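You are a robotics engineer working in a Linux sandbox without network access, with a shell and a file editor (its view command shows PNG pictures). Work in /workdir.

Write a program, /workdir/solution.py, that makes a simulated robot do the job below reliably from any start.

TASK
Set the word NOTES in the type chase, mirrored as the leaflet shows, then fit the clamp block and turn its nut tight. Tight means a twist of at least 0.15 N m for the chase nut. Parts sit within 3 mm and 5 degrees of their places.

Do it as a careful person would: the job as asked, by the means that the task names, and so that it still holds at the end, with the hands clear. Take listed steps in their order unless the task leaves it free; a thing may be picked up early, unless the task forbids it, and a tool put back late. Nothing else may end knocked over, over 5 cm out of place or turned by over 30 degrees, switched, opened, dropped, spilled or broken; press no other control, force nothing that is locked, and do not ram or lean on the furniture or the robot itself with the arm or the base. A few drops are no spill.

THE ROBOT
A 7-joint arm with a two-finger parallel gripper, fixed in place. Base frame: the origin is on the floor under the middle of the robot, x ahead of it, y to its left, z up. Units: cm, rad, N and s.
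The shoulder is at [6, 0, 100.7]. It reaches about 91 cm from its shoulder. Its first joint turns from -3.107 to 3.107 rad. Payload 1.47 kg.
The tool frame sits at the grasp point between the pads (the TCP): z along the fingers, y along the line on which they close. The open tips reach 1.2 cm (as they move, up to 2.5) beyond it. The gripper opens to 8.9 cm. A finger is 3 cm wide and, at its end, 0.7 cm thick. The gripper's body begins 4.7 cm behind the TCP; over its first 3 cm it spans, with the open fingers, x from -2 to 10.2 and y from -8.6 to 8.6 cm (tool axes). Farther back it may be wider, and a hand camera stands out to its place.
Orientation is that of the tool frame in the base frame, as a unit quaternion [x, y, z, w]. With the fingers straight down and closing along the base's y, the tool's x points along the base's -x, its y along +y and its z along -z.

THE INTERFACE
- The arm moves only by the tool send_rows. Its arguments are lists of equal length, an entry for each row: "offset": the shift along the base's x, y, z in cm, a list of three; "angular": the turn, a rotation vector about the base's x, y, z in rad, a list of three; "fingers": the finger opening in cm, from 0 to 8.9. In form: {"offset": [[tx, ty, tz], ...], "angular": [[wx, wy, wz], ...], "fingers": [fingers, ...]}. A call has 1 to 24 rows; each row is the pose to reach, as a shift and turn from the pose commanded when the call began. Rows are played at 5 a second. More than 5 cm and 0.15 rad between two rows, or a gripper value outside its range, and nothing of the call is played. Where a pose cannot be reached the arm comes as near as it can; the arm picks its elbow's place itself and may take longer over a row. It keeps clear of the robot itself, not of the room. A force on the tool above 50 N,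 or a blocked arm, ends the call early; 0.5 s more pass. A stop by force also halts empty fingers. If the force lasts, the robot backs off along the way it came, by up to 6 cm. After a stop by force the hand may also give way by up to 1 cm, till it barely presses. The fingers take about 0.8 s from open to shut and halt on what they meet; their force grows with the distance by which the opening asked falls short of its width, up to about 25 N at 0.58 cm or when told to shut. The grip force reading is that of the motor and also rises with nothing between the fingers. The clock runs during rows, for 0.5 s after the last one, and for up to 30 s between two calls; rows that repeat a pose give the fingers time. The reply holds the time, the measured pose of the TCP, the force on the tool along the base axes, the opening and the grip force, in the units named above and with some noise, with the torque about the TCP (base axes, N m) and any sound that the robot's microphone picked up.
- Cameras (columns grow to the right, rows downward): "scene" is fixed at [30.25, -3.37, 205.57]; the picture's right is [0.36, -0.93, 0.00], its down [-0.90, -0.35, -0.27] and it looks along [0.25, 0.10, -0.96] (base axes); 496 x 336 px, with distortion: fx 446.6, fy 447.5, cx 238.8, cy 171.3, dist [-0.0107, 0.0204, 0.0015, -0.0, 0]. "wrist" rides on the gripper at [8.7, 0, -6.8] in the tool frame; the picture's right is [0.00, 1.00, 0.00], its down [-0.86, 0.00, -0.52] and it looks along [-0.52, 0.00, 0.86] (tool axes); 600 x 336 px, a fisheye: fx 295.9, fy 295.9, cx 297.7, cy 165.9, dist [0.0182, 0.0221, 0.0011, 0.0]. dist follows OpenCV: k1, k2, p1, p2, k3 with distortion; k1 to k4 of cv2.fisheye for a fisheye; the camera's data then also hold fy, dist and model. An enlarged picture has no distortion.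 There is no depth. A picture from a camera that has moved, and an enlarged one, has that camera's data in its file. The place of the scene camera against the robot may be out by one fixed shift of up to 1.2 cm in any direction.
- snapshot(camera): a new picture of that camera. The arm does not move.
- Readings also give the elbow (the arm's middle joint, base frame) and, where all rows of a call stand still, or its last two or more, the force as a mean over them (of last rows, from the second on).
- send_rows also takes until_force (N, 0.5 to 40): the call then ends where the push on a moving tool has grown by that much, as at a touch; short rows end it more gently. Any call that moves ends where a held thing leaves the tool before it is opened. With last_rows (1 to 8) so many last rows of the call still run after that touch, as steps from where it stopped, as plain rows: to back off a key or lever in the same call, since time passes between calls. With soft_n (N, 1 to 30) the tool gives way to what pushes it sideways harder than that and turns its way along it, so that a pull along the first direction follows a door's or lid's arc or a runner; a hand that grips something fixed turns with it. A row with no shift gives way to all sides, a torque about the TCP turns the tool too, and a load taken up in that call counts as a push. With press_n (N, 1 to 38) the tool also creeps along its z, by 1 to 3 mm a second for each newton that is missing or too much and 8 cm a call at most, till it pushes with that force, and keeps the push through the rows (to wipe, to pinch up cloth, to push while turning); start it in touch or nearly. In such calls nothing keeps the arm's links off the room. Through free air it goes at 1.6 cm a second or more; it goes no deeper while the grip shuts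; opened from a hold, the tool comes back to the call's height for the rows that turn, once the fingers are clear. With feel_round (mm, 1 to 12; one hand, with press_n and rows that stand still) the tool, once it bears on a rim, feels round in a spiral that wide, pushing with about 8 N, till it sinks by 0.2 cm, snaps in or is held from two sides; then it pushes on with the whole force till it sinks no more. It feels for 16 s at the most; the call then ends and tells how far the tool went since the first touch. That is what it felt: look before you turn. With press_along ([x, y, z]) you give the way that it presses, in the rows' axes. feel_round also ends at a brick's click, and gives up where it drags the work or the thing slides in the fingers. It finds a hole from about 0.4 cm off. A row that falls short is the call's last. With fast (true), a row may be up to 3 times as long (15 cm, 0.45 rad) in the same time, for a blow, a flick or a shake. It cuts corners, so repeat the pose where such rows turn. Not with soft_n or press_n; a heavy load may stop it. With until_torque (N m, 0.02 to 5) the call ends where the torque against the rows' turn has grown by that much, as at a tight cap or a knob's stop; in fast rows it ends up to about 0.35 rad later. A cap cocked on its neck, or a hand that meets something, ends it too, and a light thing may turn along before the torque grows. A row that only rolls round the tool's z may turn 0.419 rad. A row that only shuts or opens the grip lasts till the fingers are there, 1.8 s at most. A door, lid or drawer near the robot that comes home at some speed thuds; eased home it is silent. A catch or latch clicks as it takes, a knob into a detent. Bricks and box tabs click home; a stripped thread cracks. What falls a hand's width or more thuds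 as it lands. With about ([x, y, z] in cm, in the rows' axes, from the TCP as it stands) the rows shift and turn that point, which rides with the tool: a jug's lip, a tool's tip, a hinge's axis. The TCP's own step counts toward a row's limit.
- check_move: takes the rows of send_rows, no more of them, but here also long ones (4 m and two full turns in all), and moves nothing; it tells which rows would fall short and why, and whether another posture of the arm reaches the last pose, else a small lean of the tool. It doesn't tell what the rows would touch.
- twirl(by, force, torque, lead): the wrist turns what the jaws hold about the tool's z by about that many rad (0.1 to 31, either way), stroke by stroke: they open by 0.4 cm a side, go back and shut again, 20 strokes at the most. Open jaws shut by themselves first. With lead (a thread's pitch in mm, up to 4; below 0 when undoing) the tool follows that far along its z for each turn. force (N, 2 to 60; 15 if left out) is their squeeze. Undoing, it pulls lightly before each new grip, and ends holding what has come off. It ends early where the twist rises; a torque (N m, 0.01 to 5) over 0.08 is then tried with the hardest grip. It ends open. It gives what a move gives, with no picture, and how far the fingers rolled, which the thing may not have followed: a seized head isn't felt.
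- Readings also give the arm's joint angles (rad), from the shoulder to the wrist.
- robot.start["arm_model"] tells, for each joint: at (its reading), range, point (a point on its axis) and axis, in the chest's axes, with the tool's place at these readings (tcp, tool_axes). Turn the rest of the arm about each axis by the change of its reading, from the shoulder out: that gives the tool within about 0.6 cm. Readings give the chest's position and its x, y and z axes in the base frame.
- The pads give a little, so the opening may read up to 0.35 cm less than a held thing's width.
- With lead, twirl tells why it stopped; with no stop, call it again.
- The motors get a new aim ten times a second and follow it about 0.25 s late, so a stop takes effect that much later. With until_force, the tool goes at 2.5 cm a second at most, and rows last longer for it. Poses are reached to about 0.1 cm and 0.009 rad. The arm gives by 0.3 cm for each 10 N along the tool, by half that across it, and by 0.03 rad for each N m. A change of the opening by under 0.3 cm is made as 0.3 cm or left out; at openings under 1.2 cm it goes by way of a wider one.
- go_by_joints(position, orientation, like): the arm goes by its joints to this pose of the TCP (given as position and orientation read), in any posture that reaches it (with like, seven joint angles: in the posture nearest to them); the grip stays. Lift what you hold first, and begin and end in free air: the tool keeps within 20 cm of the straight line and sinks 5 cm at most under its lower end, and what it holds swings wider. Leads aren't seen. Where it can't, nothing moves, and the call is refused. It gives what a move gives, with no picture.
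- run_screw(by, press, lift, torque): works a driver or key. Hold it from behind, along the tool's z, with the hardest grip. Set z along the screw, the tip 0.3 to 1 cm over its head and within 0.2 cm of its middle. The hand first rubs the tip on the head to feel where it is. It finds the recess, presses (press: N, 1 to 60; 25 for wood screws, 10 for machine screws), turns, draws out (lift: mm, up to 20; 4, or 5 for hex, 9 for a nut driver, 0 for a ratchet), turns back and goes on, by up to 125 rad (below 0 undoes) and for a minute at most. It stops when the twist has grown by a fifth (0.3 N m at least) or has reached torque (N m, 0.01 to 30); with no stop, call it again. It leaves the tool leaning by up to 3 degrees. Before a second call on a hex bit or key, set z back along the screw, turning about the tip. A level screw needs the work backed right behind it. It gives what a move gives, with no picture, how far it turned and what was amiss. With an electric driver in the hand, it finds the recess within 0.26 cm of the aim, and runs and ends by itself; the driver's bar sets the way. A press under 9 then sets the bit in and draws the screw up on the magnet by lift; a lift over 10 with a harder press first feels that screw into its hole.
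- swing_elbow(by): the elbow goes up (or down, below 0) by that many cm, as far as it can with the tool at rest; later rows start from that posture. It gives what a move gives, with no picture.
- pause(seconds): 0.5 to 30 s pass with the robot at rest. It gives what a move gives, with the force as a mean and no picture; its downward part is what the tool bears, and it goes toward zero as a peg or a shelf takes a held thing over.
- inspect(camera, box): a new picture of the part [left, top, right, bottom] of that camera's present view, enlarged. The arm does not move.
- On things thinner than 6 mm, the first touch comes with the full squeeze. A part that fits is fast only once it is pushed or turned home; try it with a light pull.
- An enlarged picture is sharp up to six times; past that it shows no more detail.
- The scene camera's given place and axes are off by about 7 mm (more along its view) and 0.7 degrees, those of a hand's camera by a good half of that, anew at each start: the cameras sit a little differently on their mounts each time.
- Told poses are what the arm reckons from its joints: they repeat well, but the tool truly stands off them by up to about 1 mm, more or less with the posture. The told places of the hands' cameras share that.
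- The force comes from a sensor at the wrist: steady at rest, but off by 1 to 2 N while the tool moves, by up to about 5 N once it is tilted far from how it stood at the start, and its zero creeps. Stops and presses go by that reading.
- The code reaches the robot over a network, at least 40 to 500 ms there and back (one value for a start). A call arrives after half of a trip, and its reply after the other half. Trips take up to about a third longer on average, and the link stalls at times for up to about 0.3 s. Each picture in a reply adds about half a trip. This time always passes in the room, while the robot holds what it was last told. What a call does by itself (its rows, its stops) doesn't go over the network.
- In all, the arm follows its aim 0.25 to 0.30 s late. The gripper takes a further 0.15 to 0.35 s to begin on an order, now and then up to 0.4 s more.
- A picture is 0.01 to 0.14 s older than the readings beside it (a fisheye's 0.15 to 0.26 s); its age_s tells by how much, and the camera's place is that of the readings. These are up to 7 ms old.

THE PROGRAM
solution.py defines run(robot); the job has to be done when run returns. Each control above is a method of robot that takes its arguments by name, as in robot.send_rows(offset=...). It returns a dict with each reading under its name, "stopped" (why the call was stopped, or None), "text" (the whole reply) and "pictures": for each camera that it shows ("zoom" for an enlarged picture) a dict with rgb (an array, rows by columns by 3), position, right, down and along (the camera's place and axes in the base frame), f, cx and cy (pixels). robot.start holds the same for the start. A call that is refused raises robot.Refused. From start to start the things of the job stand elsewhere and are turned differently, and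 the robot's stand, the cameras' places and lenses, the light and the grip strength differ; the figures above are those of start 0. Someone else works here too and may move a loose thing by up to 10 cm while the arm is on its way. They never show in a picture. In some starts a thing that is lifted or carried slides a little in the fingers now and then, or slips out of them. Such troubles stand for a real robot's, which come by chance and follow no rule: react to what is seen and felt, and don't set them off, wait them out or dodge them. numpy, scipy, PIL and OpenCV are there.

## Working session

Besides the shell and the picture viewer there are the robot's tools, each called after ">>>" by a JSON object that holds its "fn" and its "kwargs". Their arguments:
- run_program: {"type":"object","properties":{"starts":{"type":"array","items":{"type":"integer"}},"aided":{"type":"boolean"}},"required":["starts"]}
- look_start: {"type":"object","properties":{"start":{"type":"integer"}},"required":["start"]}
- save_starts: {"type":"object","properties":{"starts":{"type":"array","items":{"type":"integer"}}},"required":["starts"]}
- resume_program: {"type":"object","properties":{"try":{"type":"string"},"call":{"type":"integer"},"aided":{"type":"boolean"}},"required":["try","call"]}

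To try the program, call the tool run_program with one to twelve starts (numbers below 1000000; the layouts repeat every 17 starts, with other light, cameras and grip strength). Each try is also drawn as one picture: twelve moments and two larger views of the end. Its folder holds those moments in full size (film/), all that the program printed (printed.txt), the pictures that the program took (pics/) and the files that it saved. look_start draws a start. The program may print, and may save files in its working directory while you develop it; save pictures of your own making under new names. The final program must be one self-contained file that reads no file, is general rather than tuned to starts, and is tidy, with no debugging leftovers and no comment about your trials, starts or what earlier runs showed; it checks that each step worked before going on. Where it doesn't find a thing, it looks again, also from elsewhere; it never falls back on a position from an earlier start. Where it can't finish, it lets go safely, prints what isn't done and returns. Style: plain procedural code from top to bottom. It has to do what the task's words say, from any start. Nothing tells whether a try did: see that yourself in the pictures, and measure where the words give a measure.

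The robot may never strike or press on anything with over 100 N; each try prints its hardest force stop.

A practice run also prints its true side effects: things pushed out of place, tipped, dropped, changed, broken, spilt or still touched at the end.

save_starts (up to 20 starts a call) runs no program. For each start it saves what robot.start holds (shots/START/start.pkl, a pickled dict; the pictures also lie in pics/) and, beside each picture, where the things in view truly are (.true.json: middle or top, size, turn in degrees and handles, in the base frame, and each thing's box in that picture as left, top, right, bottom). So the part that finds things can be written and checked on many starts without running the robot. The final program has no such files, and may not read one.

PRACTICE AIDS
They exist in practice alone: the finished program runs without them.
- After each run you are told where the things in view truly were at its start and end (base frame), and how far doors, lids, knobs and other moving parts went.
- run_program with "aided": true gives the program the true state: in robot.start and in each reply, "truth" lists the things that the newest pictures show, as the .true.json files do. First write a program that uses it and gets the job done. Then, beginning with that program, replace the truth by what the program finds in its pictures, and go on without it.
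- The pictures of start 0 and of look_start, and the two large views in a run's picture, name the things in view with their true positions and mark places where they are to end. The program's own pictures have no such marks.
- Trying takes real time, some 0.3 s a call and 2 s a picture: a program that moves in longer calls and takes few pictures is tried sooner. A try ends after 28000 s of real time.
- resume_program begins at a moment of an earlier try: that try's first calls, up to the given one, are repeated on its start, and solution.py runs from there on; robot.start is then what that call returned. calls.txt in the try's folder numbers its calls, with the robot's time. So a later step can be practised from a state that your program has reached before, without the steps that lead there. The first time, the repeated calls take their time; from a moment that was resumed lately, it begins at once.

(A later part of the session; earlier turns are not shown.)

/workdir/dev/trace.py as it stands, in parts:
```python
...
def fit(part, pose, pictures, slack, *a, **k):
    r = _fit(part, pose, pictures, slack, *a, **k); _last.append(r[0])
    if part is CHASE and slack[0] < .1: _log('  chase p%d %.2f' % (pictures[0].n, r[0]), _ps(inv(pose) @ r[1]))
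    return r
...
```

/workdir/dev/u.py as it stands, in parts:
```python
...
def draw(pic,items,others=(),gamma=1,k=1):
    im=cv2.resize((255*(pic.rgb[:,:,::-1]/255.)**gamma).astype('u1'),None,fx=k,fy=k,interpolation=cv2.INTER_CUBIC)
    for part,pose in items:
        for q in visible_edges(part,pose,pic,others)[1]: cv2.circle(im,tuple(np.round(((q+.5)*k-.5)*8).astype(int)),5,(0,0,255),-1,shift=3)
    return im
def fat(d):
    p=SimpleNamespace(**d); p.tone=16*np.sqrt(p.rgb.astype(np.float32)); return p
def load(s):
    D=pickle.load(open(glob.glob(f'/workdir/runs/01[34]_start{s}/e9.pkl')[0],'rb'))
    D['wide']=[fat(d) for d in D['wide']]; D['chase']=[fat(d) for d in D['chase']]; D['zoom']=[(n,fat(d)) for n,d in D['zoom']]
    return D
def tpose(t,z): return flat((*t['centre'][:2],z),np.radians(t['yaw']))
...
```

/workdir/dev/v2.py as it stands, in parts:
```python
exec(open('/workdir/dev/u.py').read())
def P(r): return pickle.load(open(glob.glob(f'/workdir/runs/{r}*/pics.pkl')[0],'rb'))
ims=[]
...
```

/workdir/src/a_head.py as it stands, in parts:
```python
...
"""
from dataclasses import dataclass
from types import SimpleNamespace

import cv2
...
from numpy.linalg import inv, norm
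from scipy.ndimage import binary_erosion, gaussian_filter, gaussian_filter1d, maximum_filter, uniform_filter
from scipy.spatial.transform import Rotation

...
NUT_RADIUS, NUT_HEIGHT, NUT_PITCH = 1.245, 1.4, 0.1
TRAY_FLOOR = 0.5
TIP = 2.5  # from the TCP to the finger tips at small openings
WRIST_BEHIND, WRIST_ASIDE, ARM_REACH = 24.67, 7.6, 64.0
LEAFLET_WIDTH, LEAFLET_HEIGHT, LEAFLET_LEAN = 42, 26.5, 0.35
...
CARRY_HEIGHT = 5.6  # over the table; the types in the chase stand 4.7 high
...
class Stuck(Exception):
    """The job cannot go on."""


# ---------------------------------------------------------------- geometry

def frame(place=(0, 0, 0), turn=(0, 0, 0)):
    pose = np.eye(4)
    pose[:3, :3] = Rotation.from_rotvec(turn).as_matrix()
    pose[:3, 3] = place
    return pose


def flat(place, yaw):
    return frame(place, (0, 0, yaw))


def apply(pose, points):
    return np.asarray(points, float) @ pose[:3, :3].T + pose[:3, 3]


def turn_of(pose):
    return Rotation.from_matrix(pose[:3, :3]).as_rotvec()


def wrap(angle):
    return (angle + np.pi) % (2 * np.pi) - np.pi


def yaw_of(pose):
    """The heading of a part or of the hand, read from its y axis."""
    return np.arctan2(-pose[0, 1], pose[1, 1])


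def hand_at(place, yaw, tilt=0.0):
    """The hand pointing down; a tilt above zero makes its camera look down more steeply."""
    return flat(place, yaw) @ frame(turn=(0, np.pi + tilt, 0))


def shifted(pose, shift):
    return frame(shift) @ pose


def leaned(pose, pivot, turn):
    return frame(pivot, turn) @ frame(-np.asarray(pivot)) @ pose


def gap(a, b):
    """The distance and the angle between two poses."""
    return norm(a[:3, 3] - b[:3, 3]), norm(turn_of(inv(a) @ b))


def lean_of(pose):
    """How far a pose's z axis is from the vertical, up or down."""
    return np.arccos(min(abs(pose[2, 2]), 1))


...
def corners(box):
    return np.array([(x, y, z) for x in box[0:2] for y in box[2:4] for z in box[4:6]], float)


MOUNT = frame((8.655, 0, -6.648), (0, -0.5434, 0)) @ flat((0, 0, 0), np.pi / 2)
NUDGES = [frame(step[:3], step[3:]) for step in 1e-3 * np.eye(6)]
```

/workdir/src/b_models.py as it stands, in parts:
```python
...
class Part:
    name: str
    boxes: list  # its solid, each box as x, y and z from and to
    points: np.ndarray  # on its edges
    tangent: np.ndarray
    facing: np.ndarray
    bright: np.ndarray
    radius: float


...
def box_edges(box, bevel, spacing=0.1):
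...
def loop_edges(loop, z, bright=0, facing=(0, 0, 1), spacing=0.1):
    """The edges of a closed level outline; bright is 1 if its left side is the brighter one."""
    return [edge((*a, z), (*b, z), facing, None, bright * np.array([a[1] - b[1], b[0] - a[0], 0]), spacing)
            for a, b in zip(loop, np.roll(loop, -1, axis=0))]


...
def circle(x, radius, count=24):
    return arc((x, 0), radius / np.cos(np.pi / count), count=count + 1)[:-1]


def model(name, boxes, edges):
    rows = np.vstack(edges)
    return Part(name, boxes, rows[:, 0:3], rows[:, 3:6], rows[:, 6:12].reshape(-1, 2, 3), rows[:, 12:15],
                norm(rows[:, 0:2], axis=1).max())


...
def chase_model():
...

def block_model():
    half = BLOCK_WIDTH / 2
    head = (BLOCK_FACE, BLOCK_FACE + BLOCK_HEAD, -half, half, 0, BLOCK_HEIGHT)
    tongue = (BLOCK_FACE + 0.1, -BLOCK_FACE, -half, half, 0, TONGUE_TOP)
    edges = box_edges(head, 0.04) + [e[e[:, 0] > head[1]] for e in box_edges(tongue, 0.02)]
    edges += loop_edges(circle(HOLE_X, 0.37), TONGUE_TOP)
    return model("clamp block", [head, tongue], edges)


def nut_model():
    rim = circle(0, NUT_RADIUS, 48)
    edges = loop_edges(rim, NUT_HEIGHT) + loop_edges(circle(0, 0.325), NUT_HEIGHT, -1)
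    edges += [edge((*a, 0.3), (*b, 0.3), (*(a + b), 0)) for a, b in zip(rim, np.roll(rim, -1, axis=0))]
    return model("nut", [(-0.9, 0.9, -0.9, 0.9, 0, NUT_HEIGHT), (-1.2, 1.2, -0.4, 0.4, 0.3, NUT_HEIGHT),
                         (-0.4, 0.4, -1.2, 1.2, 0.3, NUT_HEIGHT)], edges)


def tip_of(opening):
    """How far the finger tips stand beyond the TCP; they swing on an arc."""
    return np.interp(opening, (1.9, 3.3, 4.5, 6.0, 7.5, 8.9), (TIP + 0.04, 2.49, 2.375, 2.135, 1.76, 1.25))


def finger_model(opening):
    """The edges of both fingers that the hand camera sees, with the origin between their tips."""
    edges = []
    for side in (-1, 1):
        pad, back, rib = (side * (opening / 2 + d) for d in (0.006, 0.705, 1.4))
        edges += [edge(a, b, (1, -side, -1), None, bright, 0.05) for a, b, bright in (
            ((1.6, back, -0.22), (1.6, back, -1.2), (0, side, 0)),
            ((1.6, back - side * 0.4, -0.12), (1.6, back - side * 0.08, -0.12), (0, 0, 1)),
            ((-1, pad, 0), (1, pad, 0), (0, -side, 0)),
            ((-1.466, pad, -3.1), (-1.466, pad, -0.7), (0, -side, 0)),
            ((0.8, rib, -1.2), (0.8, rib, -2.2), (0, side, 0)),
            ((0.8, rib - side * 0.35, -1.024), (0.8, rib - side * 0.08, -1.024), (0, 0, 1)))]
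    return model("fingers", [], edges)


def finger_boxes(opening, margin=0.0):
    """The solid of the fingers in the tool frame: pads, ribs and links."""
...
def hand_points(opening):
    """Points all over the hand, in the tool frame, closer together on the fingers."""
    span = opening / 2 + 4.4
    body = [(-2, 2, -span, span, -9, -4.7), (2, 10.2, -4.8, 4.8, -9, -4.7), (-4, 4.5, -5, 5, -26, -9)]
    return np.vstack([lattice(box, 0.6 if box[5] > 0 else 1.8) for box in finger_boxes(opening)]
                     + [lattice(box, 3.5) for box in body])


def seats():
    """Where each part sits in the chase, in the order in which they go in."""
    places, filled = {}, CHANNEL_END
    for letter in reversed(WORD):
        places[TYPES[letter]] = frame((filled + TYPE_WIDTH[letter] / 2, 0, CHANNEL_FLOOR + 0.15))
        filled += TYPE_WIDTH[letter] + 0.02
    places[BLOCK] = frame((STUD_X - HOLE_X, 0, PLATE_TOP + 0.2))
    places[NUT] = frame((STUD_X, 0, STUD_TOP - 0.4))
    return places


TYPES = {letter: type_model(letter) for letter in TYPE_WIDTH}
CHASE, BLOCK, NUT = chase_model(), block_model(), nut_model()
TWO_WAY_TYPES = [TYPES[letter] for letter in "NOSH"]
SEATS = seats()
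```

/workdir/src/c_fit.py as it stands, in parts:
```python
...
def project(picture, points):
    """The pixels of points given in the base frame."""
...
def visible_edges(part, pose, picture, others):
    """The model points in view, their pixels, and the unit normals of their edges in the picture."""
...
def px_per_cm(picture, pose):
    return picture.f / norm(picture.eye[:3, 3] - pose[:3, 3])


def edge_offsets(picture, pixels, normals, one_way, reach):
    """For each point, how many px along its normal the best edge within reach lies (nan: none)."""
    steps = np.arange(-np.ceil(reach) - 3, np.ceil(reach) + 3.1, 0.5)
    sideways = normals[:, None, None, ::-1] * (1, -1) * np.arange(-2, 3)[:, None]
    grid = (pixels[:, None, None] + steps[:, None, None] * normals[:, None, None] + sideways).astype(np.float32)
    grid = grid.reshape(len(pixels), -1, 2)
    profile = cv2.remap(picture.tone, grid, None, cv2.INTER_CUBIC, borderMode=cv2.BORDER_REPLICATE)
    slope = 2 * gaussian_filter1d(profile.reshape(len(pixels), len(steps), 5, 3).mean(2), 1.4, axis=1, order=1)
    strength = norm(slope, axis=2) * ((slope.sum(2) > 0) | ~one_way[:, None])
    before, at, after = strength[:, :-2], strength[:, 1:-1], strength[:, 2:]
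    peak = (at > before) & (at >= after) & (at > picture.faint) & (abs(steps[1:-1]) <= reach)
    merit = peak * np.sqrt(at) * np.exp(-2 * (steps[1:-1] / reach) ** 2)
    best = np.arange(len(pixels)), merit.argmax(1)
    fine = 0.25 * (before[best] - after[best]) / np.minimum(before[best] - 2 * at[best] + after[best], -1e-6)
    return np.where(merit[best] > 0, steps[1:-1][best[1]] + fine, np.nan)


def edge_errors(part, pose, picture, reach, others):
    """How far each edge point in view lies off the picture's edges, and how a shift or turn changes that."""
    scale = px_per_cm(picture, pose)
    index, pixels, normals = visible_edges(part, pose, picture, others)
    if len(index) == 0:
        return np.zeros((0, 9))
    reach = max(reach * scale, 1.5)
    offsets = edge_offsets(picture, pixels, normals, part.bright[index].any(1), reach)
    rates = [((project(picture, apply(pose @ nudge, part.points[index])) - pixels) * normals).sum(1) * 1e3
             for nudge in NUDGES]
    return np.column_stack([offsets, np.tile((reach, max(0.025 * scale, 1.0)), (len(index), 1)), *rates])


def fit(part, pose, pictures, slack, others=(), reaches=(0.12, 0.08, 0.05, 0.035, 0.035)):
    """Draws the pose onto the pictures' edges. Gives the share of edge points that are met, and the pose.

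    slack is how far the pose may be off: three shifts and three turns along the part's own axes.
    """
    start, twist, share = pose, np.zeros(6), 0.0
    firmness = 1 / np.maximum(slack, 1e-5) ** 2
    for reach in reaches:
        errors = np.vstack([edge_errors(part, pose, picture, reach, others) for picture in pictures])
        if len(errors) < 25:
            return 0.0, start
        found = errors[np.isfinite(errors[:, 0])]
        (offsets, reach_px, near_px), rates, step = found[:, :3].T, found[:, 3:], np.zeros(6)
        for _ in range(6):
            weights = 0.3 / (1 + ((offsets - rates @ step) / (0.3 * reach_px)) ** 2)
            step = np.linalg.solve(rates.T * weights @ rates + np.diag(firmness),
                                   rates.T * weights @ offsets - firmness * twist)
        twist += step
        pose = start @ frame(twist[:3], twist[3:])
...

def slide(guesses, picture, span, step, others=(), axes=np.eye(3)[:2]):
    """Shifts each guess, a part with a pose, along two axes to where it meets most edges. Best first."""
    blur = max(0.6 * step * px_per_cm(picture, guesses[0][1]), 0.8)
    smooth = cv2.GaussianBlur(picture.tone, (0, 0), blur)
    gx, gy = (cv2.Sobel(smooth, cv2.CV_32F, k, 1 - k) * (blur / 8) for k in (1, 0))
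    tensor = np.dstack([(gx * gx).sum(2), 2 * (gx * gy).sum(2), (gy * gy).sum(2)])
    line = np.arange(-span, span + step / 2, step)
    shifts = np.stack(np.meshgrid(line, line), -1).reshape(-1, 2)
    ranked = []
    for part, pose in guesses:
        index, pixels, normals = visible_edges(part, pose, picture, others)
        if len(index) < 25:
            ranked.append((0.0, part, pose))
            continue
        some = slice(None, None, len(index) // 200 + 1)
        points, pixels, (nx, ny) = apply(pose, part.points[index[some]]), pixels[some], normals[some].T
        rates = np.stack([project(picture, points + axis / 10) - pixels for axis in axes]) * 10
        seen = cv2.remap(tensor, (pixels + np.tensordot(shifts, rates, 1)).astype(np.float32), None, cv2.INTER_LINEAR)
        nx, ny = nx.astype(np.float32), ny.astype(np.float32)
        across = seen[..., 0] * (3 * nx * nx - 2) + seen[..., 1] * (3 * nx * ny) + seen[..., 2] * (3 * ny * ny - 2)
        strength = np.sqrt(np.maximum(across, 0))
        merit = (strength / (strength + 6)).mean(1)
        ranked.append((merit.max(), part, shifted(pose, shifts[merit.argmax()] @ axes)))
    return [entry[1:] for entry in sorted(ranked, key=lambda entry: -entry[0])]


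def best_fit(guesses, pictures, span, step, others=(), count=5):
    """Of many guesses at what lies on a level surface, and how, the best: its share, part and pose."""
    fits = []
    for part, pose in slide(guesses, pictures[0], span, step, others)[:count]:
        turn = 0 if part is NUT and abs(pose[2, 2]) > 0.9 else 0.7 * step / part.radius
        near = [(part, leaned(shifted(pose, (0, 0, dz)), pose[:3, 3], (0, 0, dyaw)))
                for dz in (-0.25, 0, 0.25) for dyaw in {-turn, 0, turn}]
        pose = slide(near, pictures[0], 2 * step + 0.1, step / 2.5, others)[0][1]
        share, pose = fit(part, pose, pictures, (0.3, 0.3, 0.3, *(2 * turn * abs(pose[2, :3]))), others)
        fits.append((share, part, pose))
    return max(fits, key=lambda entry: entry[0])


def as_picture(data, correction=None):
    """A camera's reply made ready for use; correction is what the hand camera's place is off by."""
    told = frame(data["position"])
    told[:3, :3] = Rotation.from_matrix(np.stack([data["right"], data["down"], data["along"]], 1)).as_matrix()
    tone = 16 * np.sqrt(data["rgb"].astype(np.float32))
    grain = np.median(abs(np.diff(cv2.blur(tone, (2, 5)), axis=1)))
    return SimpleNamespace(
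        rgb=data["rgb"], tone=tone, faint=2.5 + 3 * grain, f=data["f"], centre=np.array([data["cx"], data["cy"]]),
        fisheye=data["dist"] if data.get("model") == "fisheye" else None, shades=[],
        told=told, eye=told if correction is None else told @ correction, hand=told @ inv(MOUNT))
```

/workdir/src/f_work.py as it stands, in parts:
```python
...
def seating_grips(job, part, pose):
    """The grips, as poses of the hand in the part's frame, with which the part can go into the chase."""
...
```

View /tmp/a.png

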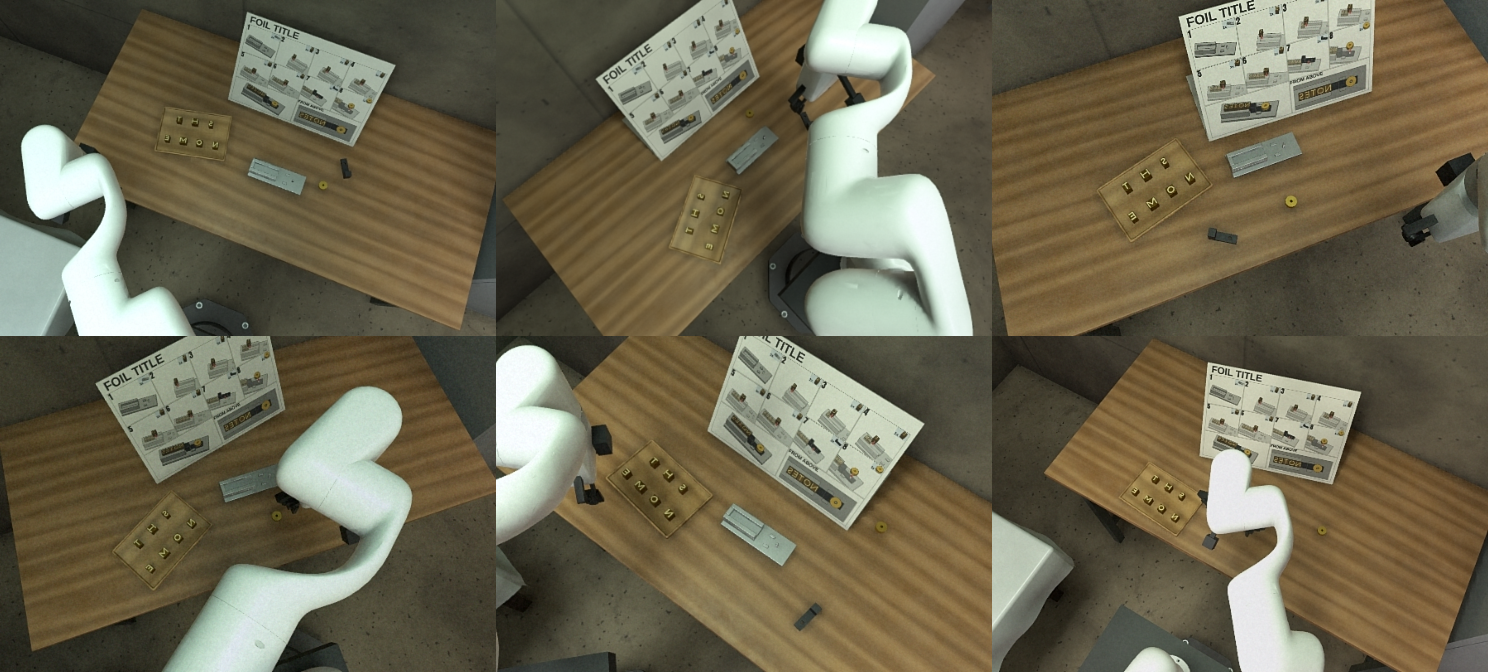

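```bash
cd /workdir; cat > dev/t8.py <<'E'
exec(open('/workdir/dev/u.py').read())
import json
def tray_model(rim=0.5):
    boxes=[(-11,11,-7.5,7.5,0,.5),(-11,11,7.5-rim,7.5,0,1.1),(-11,11,-7.5,rim-7.5,0,1.1),(-11,rim-11,-7.5,7.5,0,1.1),(11-rim,11,-7.5,7.5,0,1.1)]
    return model('tray',boxes,[e for b in boxes[1:] for e in box_edges(b,.03,.3) if e[:,2].min()>1])
TR=tray_model(); ims=[]
for s in range(17):
    D=load(s)
    d=json.load(open(glob.glob(f'/workdir/shots/{s}/pics/*scene*.true.json')[0])); d=d if isinstance(d,list) else d.get('things',d)
    T={t['name']:t for t in d}
    if 'type tray' not in T: continue
    pose=tpose(T['type tray'],74)
    p=min(D['wide'],key=lambda p:norm(project(p,pose[:3,3])-p.centre))
    g=shifted(pose,(1.2,-1,0))
    sh,_,q=best_fit([(TR,g@flat((0,0,0),y)) for y in (-.03,0,.03)],[p],3,.2)
    print(s,round(sh,2),(inv(pose)@q)[:3,3].round(2),np.degrees(wrap(yaw_of(q)-yaw_of(pose))).round(1))
    if len(ims)<2:
        c=project(p,pose[:3,3]).astype(int); im=draw(p,[(TR,pose)] if len(ims) else [],k=4); 
        im=cv2.copyMakeBorder(im,400,400,400,400,0)[c[1]*4:c[1]*4+800,c[0]*4:c[0]*4+800]; ims.append(im)
cv2.imwrite('/tmp/a.png',np.hstack(ims))
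E
python3 dev/t8.py
```

```text
1 0.96 [-0.24  0.    0.15] -0.2
2 0.95 [ 0.07  0.14 -0.59] -0.2
3 0.96 [-0.13 -0.09 -0.08] -0.3
5 0.81 [-0.27  0.3  -0.51] 1.0
6 0.94 [ 0.04  0.52 -0.6 ] 0.8
7 0.72 [-0.56  0.61 -0.07] 0.2
9 0.91 [-0.08  0.29 -0.19] -0.3
11 0.88 [-0.34 -0.32 -0.26] -0.1
12 0.89 [ 0.06  0.21 -0.25] 0.1
13 0.85 [-0.16  0.   -0.84] 0.2
15 0.87 [-0.61  0.05  0.02] 0.3
16 0.85 [-0.65 -0.04 -0.11] -0.6
```

View /tmp/a.png

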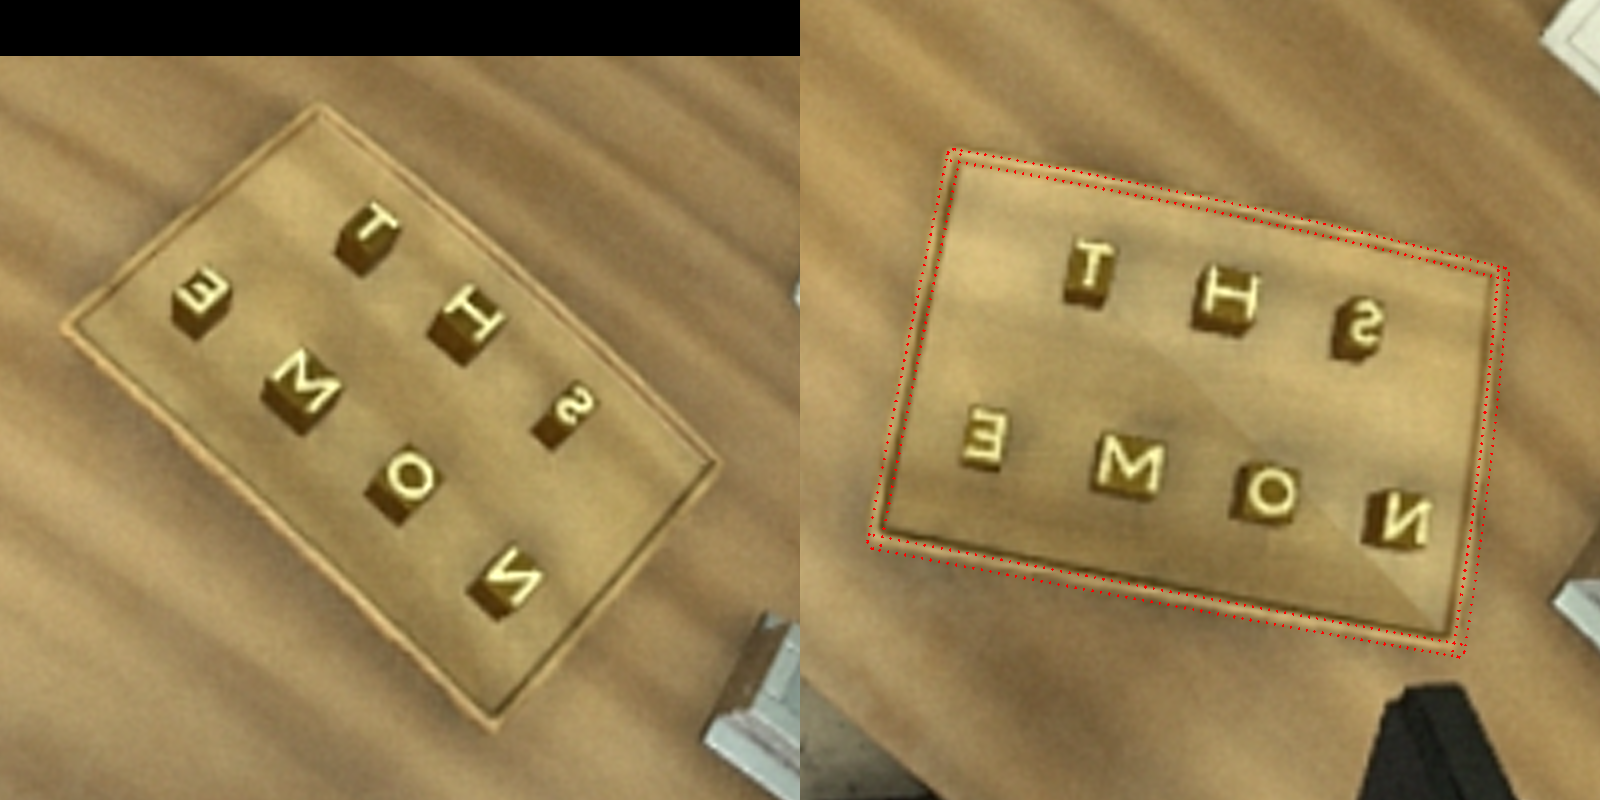

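```bash
cd /workdir; cat >> dev/u.py <<'E'
def PK(r,_c={}):
    if r not in _c: _c[r]=pickle.load(open(glob.glob(f'/workdir/runs/{r}*/pics.pkl')[0],'rb'))
    return _c[r]
def drawm(pic,part,pose,others=(),gamma=.6,w=520):
    k=w/pic.rgb.shape[1]
    im=cv2.resize((255*(pic.rgb[:,:,::-1]/255.)**gamma).astype('u1'),None,fx=k,fy=k,interpolation=cv2.INTER_CUBIC)
    e=edge_errors(part,pose,pic,.035,others)
    for q,r in zip(visible_edges(part,pose,pic,others)[1],e): cv2.circle(im,tuple(np.round(((q+.5)*k-.5)*8).astype(int)),8,(0,255,0) if abs(r[0])<r[2] else (0,0,255),-1,shift=3)
    return im
def sheet(ims,cols,out='/tmp/a.png'):
    h=max(i.shape[0] for i in ims);w=max(i.shape[1] for i in ims); ims=[cv2.copyMakeBorder(i,0,h-i.shape[0],0,w-i.shape[1],0) for i in ims]
    while len(ims)%cols: ims.append(ims[0]*0)
    cv2.imwrite(out,np.vstack([np.hstack(ims[i:i+cols]) for i in range(0,len(ims),cols)]))
E
cat > dev/t9.py <<'E'
exec(open('/workdir/dev/u.py').read())
ims=[]
for r,i,part in (('016_start25',45,BLOCK),('016_start25',46,BLOCK),('016_start20',44,BLOCK),('016_start25',28,TYPES['T']),('016_start25',30,TYPES['T']),('016_start29',55,BLOCK)):
    p=fat(PK(r)[i]); best=(0,0)
    for g in seating_grips(None,part,None):
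        e=p.hand@inv(g); s,q=fit(part,e,[p],(.1,.1,.002,.05,.001,.05))
        if s>best[0]: best=(s,q,e)
    print(r,i,best[0],(inv(best[2])@best[1])[:3,3],np.degrees(turn_of(inv(best[2])@best[1])),p.faint,px_per_cm(p,q)); ims.append(drawm(p,part,best[1]))
sheet(ims,3)
E
python3 dev/t9.py
```

```text
016_start25 45 0.7074829931972789 [-0.034 -0.012 -0.   ] [-0.152  0.019 -0.185] 4.259552 67.14370873940811
016_start25 46 0.7303754266211604 [-0.012 -0.008  0.   ] [-0.116  0.047 -0.196] 4.3632126 67.53116236744408
016_start20 44 0.6704545454545454 [ 0.022 -0.     0.   ] [-0.47  -0.002  0.094] 3.85672 67.16033419829057
016_start25 28 0.6616915422885572 [-0.017 -0.132  0.   ] [-4.222  0.004 -0.45 ] 4.4497986 71.98485947355147
016_start25 30 0.9052631578947369 [-0.015 -0.002 -0.   ] [-0.001  0.001 -0.343] 4.2535553 74.71881248650192
016_start29 55 0.7016393442622951 [-0.073  0.001 -0.   ] [-0.525 -0.011  0.782] 3.729187 66.93871302358377
```

View /tmp/a.png

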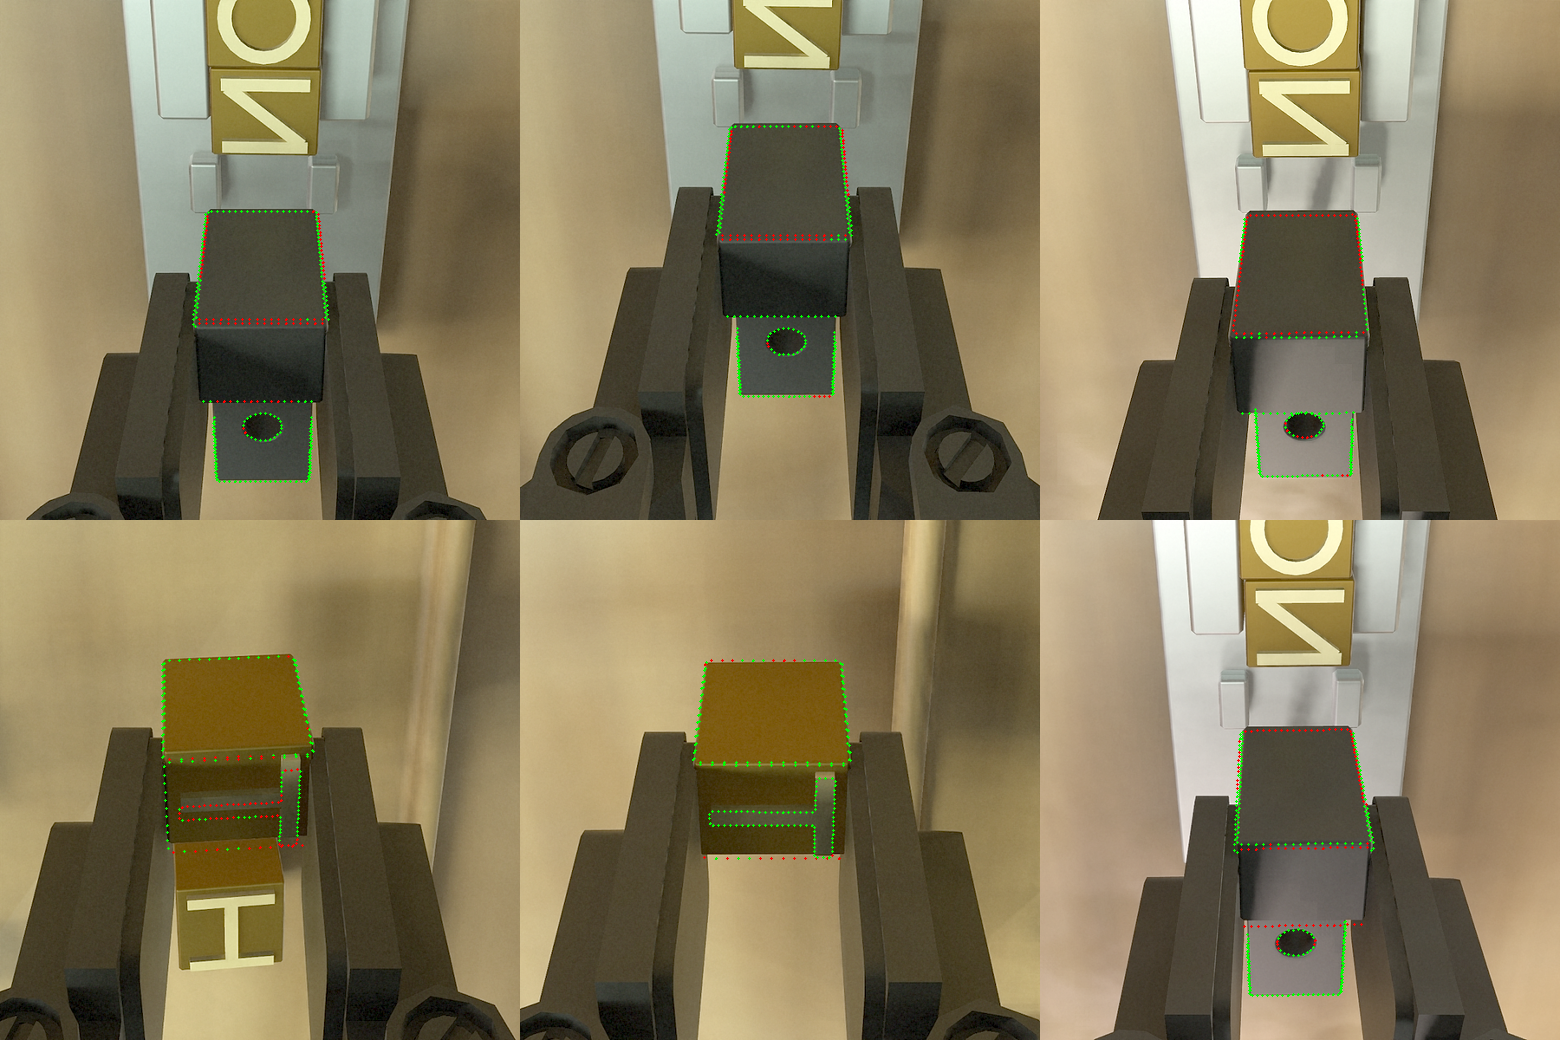

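```bash
cd /workdir; mkdir -p old; cp -r src old/src_016; python3 - <<'E'
import re
def sub(f,a,b):
    s=open(f).read(); assert s.count(a)==1,(f,a,s.count(a)); open(f,'w').write(s.replace(a,b))
f='src/a_head.py'
sub(f,"from dataclasses import dataclass\n","from dataclasses import dataclass\nfrom itertools import product\n")
sub(f,"from scipy.ndimage import binary_erosion, gaussian_filter, gaussian_filter1d, maximum_filter, uniform_filter\n",
 "from scipy import ndimage\n")
sub(f,"TRAY_FLOOR = 0.5\n","TRAY_FLOOR = 0.5\n")
sub(f,'''    """The job cannot go on."""
''','''    """The job cannot go on."""


class Slipped(Exception):
    """The part has left the fingers."""
''')
sub(f,"def lean_of(pose):",'''def mean_pose(poses, weights=None):
    turns = [turn_of(pose @ inv(poses[0])) for pose in poses]
    mean = frame(turn=np.average(turns, 0, weights)) @ poses[0]
    mean[:3, 3] = np.average([pose[:3, 3] for pose in poses], 0, weights)
    return mean


def unit(vector):
    return vector / (norm(vector) + 1e-12)


def lean_of(pose):''')
sub(f,"MOUNT = frame(","UP = np.array([0.0, 0.0, 1.0])\nMOUNT = frame(")
f='src/b_models.py'
sub(f,'''    boxes: list  # its solid, each box as x, y and z from and to
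''','''    boxes: list  # its solid, each box as x, y and z from and to; the fingers take it by the first
    middle: np.ndarray  # of the first box
''')
sub(f,'''    return Part(name, boxes, rows[:, 0:3], rows[:, 3:6], rows[:, 6:12].reshape(-1, 2, 3), rows[:, 12:15],
                norm(rows[:, 0:2], axis=1).max())''','''    return Part(name, boxes, corners(boxes[0]).mean(0), rows[:, 0:3], rows[:, 3:6], rows[:, 6:12].reshape(-1, 2, 3),
                rows[:, 12:15], norm(rows[:, 0:2], axis=1).max())''')
sub(f,'''def block_model():''','''def tray_model():
    rims = [(-11, 11, 7, 7.5, 0, 1.1), (-11, 11, -7.5, -7, 0, 1.1), (-11, -10.5, -7.5, 7.5, 0, 1.1),
            (10.5, 11, -7.5, 7.5, 0, 1.1)]
    edges = [e for rim in rims for e in box_edges(rim, 0.03, 0.3) if e[:, 2].min() > 1]
    return model("tray", [(-11, 11, -7.5, 7.5, 0, TRAY_FLOOR)] + rims, edges)


def block_model():''')
sub(f,'''    return model("nut", [(-0.9, 0.9, -0.9, 0.9, 0, NUT_HEIGHT), (-1.2, 1.2, -0.4, 0.4, 0.3, NUT_HEIGHT),
                         (-0.4, 0.4, -1.2, 1.2, 0.3, NUT_HEIGHT)], edges)''','''    edges += loop_edges(circle(0, 0.325), 0, -1, (0, 0, -1))
    return model("nut", [(-0.45, 0.45, -1.16, 1.16, 0.3, NUT_HEIGHT), (-1.16, 1.16, -0.45, 0.45, 0.3, NUT_HEIGHT),
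                         (-0.85, 0.85, -0.85, 0.85, 0, NUT_HEIGHT)], edges)''')
sub(f,"(*(a + b), 0)) for a, b","(*(a + b), 0), (0, 0, -1)) for a, b")
sub(f,'model("fingers", [], edges)','model("fingers", [(0,) * 6], edges)')
sub(f,'''def seats():''','''def lowest(part, pose):
    return min(apply(pose, corners(box))[:, 2].min() for box in part.boxes)


def lying(part, turn):
    """The part, turned so, on a level surface at the origin."""
    pose = frame(turn=turn)
    return shifted(pose, (*-apply(pose, part.middle)[:2], -lowest(part, pose)))


def rests(part):
    """The ways in which a part can lie, each with the number of turns that it takes to stand it up."""
    ways = [(0, 0, 0), (1, 0, -90)]
    if part is not NUT:
        ways += [(1, 90, 0), (1, -90, 0)]
    ways += [(1.5, 0, -108), (2, 0, 154.4)] if part is BLOCK else [(1, 0, 90), (2, 0, 180)]
    return [(turns, lying(part, np.radians((x, y, 0)))) for turns, x, y in ways]


def nearest_rest(part, pose):
    """The turns that the part needs from this pose, and the pose as it would be on a level surface."""
    turns, rest = max(RESTS[part], key=lambda way: way[1][2, :3] @ pose[2, :3])
    up = pose[:3, :3] @ rest[2, :3]
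    return turns, leaned(pose, apply(pose, part.middle), unit(np.cross(up, UP)) * np.arccos(min(up[2], 1)))


def upright(pose):
    return pose[2, 2] > 0.99


def seats():''')
sub(f,'''CHASE, BLOCK, NUT = chase_model(), block_model(), nut_model()
''','''CHASE, TRAY, BLOCK, NUT = chase_model(), tray_model(), block_model(), nut_model()
BRASS = [*TYPES.values(), NUT]
''')
sub(f,"SEATS = seats()\n","SEATS = seats()\nRESTS = {part: rests(part) for part in [*BRASS, BLOCK]}\n\n")
f='src/c_fit.py'
s=open(f).read()
s=s.replace("2 * gaussian_filter1d(","2 * ndimage.gaussian_filter1d(").replace("    slope = 2 * ndimage.gaussian_filter1d(profile.reshape(len(pixels), len(steps), 5, 3).mean(2), 1.4, axis=1, order=1)",
 "    profile = profile.reshape(len(pixels), len(steps), 5, 3).mean(2)\n    slope = 2 * ndimage.gaussian_filter1d(profile, 1.4, axis=1, order=1)")
a=s.index("def edge_errors"); b=s.index("def slide(")
s=s[:a]+'''def edge_errors(part, pose, picture, reach, others):
    """How many px each edge point in view lies off the picture's edges, and how a shift or turn changes that."""
    index, pixels, normals = visible_edges(part, pose, picture, others)
    if len(index) < 25:
        return np.full(1, np.nan), np.zeros((1, 6))
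    rates = [((project(picture, apply(pose @ nudge, part.points[index])) - pixels) * normals).sum(1) * 1e3
             for nudge in NUDGES]
    return edge_offsets(picture, pixels, normals, part.bright[index].any(1), reach), np.column_stack(rates)


def fit(part, pose, picture, slack, others=(), reaches=(0.12, 0.08, 0.05, 0.035, 0.035)):
    """Draws the pose onto the picture's edges. Gives the share of edge points that are met, and the pose.

    slack is how far the pose may be off: three shifts and three turns along the part's own axes.
    """
    start, twist, scale = pose, np.zeros(6), px_per_cm(picture, pose)
    firmness = 1 / np.maximum(slack, 1e-5) ** 2
    for reach in np.maximum(np.multiply(reaches, scale), 1.5):
        offsets, rates = edge_errors(part, pose, picture, reach, others)
        offsets, rates, step = offsets[np.isfinite(offsets)], rates[np.isfinite(offsets)], np.zeros(6)
        for _ in range(6):
            weights = 0.3 / (1 + ((offsets - rates @ step) / (0.3 * reach)) ** 2)
            step = np.linalg.solve(rates.T * weights @ rates + np.diag(firmness),
                                   rates.T * weights @ offsets - firmness * twist)
        twist += step
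        pose = start @ frame(twist[:3], twist[3:])
    offsets = edge_errors(part, pose, picture, max(0.07 * scale, 2.0), others)[0]
    return np.mean(np.nan_to_num(np.exp(-(offsets / max(0.05 * scale, 1.3)) ** 4))), pose


'''+s[b:]
a=s.index("def best_fit"); b=s.index("def as_picture")
s=s[:a]+'''def sight_line(picture, part, pose):
    return unit(apply(pose, part.middle) - picture.eye[:3, 3])


def at_level(picture, part, pose, level):
    """The pose moved along the line of sight until the part rests at this height."""
    ray = sight_line(picture, part, pose)
    return shifted(pose, ray * (level - lowest(part, pose)) / ray[2])


def best_fit(guesses, picture, span, step, others=(), count=5):
    """Of many guesses at what lies on a level surface, and how, the best: its share, part and pose."""
    fits = []
    for part, pose in slide(guesses, picture, span, step, others)[:count]:
        turn = 0 if part is NUT and abs(pose[2, 2]) > 0.9 else 0.7 * step / part.radius
        near = [(part, leaned(shifted(pose, depth * sight_line(picture, part, pose)), pose[:3, 3], yaw * UP))
                for depth in (-0.3, 0, 0.3) for yaw in {-turn, 0, turn}]
        pose = slide(near, picture, step + 0.15, step / 2.5, others)[0][1]
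        share, pose = fit(part, pose, picture, (0.3, 0.3, 0.3, *(2 * turn * abs(pose[2, :3]))), others)
        fits.append((share, part, pose))
    return max(fits, key=lambda entry: entry[0])


def climb(part, pose, picture, others):
    """Turns a rough pose about every axis, and moves it in depth, for as long as it meets more edges."""
    for step in (0.25, 0.25, 0.25, 0.12, 0.12, 0.06):
        middle, ray = apply(pose, part.middle), sight_line(picture, part, pose)
        near = [leaned(pose, middle, sign * step / part.radius * axis) for axis in np.eye(3) for sign in (-1, 1)]
        near += [shifted(pose, depth * step * ray) for depth in (-5, 0, 5)]
        pose = slide([(part, guess) for guess in near], picture, step + 0.1, step / 3, others)[0][1]
    return pose


def judge(part, pose, pictures, others):
    """Fits a pose to several pictures. Gives the edge points met less those missed, the share met, and the pose."""
    shares, poses = zip(*(fit(part, slide([(part, pose)], picture, 0.3, 0.06, others)[0][1], picture,
                              (0.1, 0.1, 0.1, 0.06, 0.06, 0.06), others) for picture in pictures))
    counts = np.array([len(visible_edges(part, seen, picture, others)[0]) for seen, picture in zip(poses, pictures)])
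    met = counts * shares
    return 2 * met.sum() - counts.sum(), met.sum() / (counts.sum() + 1), mean_pose(poses, met + 1)


'''+s[b:]
open(f,'w').write(s)
E
cat > src/d_motion.py <<'E'


# ---------------------------------------------------------------- moving

def note(job, reply):
    job.reply = reply
    job.hand = frame(reply["position"], Rotation.from_quat(reply["orientation"]).as_rotvec())
    job.width = reply["grip_width"]


def outward(job, place):
    """The level direction from the shoulder to a place."""
    return unit(np.array([*(place[:2] - job.shoulder[:2]), 0]))


def bearing(job, place):
    return np.arctan2(*outward(job, place)[1::-1])


def last_joint(job, hand):
    """About where the arm's last joint stands at this pose; it cannot pass half a turn."""
    return wrap(bearing(job, hand[:3, 3]) - yaw_of(hand) - np.pi)


def stretch(job, hand):
    """How far from the shoulder the wrist has to be for this pose of the hand."""
    away = apply(inv(hand), job.shoulder) + (0, 0, WRIST_BEHIND)
    return np.hypot(norm(away[:2]) - WRIST_ASIDE, away[2])


def within_reach(job, hand):
    """The pose, leaned outward about the finger tips as far as the arm needs to get there."""
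    pivot = apply(hand, (0, 0, TIP))
    for lean in np.arange(0, 1.0, 0.01):
        pose = leaned(hand, pivot, lean * np.cross(outward(job, pivot), UP))
        if stretch(job, pose) < ARM_REACH:
            break
    return pose


def things(job, but=None):
    """Every part whose place is known, with its pose."""
    poses = {**job.places, **{part: job.places[CHASE] @ seat for part, seat in job.seated.items()}}
    return [(part, pose) for part, pose in poses.items() if part is not but]


def leaflet_room(job, points):
    """How far the points stay from the leaflet and from the space behind it."""
    if job.leaflet is None:
        return np.inf
    depth, side, height = apply(inv(job.leaflet), points).T
    before = height * np.sin(LEAFLET_LEAN) - depth * np.cos(LEAFLET_LEAN)
    return np.max([before, abs(side) - job.leaflet_half, height - LEAFLET_HEIGHT], 0).min() - 1.0


def room(job, hand, opening, but=None):
    """How far the hand would be from the nearest thing, at this pose and opening."""
    points = apply(hand, hand_points(opening))
    low = points[points[:, 2] < job.table + 8]
    least = min(leaflet_room(job, points), points[:, 2].min() - job.table)
    for part, pose in things(job, but) if len(low) else ():
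        local, boxes = apply(inv(pose), low)[:, None], np.array(part.boxes)
        least = min(least, norm(np.maximum(boxes[:, 0::2] - local, local - boxes[:, 1::2]).clip(0), axis=2).min())
    return least


def possible(job, hand, opening, but=None, margin=0.1):
    """Whether the arm can take this pose with the hand and the wrist clear of everything."""
    pointing_out = hand[:3, 2] @ outward(job, hand[:3, 3])
    wrist_height = apply(hand, (0, 0, -WRIST_BEHIND))[2] - job.table - WRIST_ASIDE * max(pointing_out, 0)
    return (stretch(job, hand) < ARM_REACH + 0.3 and abs(last_joint(job, hand)) < 2.85 and pointing_out > -0.45
            and wrist_height > 9.5 and room(job, hand, opening, but) > margin)


def path(job, start, goal, step=3.0):
    """Poses on the straight way to the goal, the hand turning the way round that its last joint allows."""
    turn = wrap(yaw_of(goal) - yaw_of(start))
    if abs(turn) > 0.3:
        swing = wrap(bearing(job, goal[:3, 3]) - bearing(job, start[:3, 3]))
        turn = swing + last_joint(job, start) - last_joint(job, goal)
    lean = turn_of(inv(start) @ flat((0, 0, 0), -turn) @ goal)
    shift = goal[:3, 3] - start[:3, 3]
    count = int(max(1, np.ceil(norm(shift) / step), np.ceil((abs(turn) + norm(lean)) / 0.14)))
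    return [shifted(leaned(start, start[:3, 3], s * turn * UP) @ frame(turn=s * lean), s * shift)
            for s in np.arange(1, count + 1) / count]


def check_hold(job, hand_before):
    """Raises Slipped if the part is gone from the fingers, with hints at where it may have fallen."""
    told = "left the tool" in (job.reply["stopped"] or "")
    if job.held and (told or job.width < 0.9):
        hands = [job.hand] if told or gap(job.hand, hand_before)[0] < 6 else [hand_before, job.hand]
        job.hints = [apply(hand @ job.in_hand, job.held.middle) for hand in hands]
        job.held = None
        raise Slipped


def play(job, poses, **feel):
    """Sends the poses as rows. Tells whether the hand got to the last one."""
    for first in range(0, len(poses), 24):
        rows, before = poses[first:first + 24], job.hand
        note(job, job.robot.send_rows(offset=[(row[:3, 3] - job.aim[:3, 3]).tolist() for row in rows],
                                      angular=[turn_of(row @ inv(job.aim)).tolist() for row in rows],
                                      fingers=[float(job.opening)] * len(rows), **feel))
        distance, angle = gap(rows[-1], job.hand)
        arrived = not job.reply["stopped"] and distance < 0.5 and angle < 0.04
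        job.aim = rows[-1] if arrived else job.hand
        check_hold(job, before)
        if not arrived:
            return False
    return True


def move(job, goal, step=3.0, **feel):
    return play(job, path(job, job.aim, goal, step) + [goal] * 2, **feel)


def rise(job, height):
    return move(job, within_reach(job, shifted(job.aim, height * UP)), 1.0)


def set_fingers(job, opening):
    job.opening = opening
    play(job, [job.aim] * 3)


def tidy_elbow(job):
    """Swings the elbow back up if it has wandered to one side."""
    wrist = apply(job.hand, (0, 0, -WRIST_BEHIND))
    if abs(np.cross(outward(job, wrist), UP) @ (job.reply["elbow"] - job.shoulder)) > 7:
        note(job, job.robot.swing_elbow(by=25))


def carry_height(job):
    tops = [apply(pose, corners(box))[:, 2].max() for part, pose in things(job) for box in part.boxes]
    return max([job.table + CARRY_HEIGHT - 0.8] + tops) + 0.8


def travel(job, goal):
    """Goes to the goal over everything on the table and round the leaflet."""
    points = hand_points(max(job.opening, job.width))
    if job.held:
        points = np.vstack([points, apply(job.in_hand, job.held.points[::10])])
    height = carry_height(job)

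    def raised(hand, drawn_in=0.0):
        lift = max(0, height - apply(hand, points)[:, 2].min())
        return within_reach(job, shifted(hand, lift * UP - drawn_in * outward(job, hand[:3, 3])))

    for drawn_in in (0, 8, 16, 24):
        stops = [job.aim, raised(job.aim), raised(job.aim, drawn_in), raised(goal, drawn_in), raised(goal)]
        way = [pose for a, b in zip(stops, stops[1:]) if sum(gap(a, b)) > 0.02 for pose in path(job, a, b)]
        if all(leaflet_room(job, apply(pose, points)) > -0.3 for pose in way):
            break
    arrived = play(job, way + stops[-1:] * 2)
    tidy_elbow(job)
    return arrived and (gap(job.aim, goal)[0] < 0.05 or move(job, goal, 0.8, until_force=6))


# ---------------------------------------------------------------- looking

def take_picture(job, points=None):
    """A picture of the hand camera, enlarged on the points if any are given."""
    if points is None:
        data = job.robot.snapshot(camera="wrist")["pictures"]["wrist"]
    else:
        job.lens.eye = job.hand @ MOUNT @ job.correction
        pixels, size = project(job.lens, points), np.array(job.lens.tone.shape[1::-1])
        low = np.floor(pixels.min(0)).clip(0, size - 30)
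        high = np.ceil(pixels.max(0)).clip(low + 30, size)
        data = job.robot.inspect(camera="wrist", box=[int(v) for v in (*low, *high)])["pictures"]["zoom"]
    picture = as_picture(data, job.correction)
    picture.shades = [(finger_boxes(job.width, 0.15) + [(-3, 4.2, -7, 7, -12, -4.7)], picture.hand)]
    if job.held:
        picture.held = [(job.held, picture.hand @ job.in_hand)]
    return picture


def around(part, pose, margin):
    """The corners of a box round a part."""
    return apply(pose, corners(np.stack([part.points.min(0) - margin, part.points.max(0) + margin], 1).ravel()))


def side_views(job, points, yaws, count):
    """Close pictures of the points, with the hand at the first of these headings that the arm can take."""
    pictures = []
    for yaw in yaws:
        hand = hand_at((0, 0, 0), yaw)
        hand = within_reach(job, shifted(hand, points.mean(0) - apply(hand @ MOUNT, (0, 0, 20))))
        if len(pictures) < count and possible(job, hand, job.opening) and travel(job, hand):
            pictures.append(take_picture(job, points))
    return pictures


def calibrate(job):
    """Finds how the hand camera sits on its mount from where it sees the fingers. Tells whether it could."""
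    set_fingers(job, 4.5)
    fingers = finger_model(job.width)
    picture = take_picture(job, apply(job.hand, corners((-1.8, 1.8, -3.5, 3.5, -1, 2.7))))
    picture.shades = []
    nominal = picture.hand @ frame((0, 0, tip_of(job.width)))
    guesses = [(fingers, nominal @ frame((0, 0, z))) for z in (-0.6, -0.3, 0, 0.3, 0.6)]
    seen = slide(guesses, picture, 0.9, 0.06, axes=nominal[:3, :2].T)[0][1]
    share, seen = fit(fingers, seen, picture, (1, 1, 1, 0.02, 0, 0.02), (), (0.15, 0.1, 0.07, 0.05, 0.035, 0.035))
    job.correction = inv(picture.told) @ nominal @ inv(seen) @ picture.eye
    set_fingers(job, 8.9)
    return share > 0.85
E
sed -i 's/, shades=\[\],$/, shades=[], held=[],/' src/c_fit.py; grep -n "shades=" src/c_fit.py
```

```text
179:        fisheye=data["dist"] if data.get("model") == "fisheye" else None, shades=[], held=[],
```

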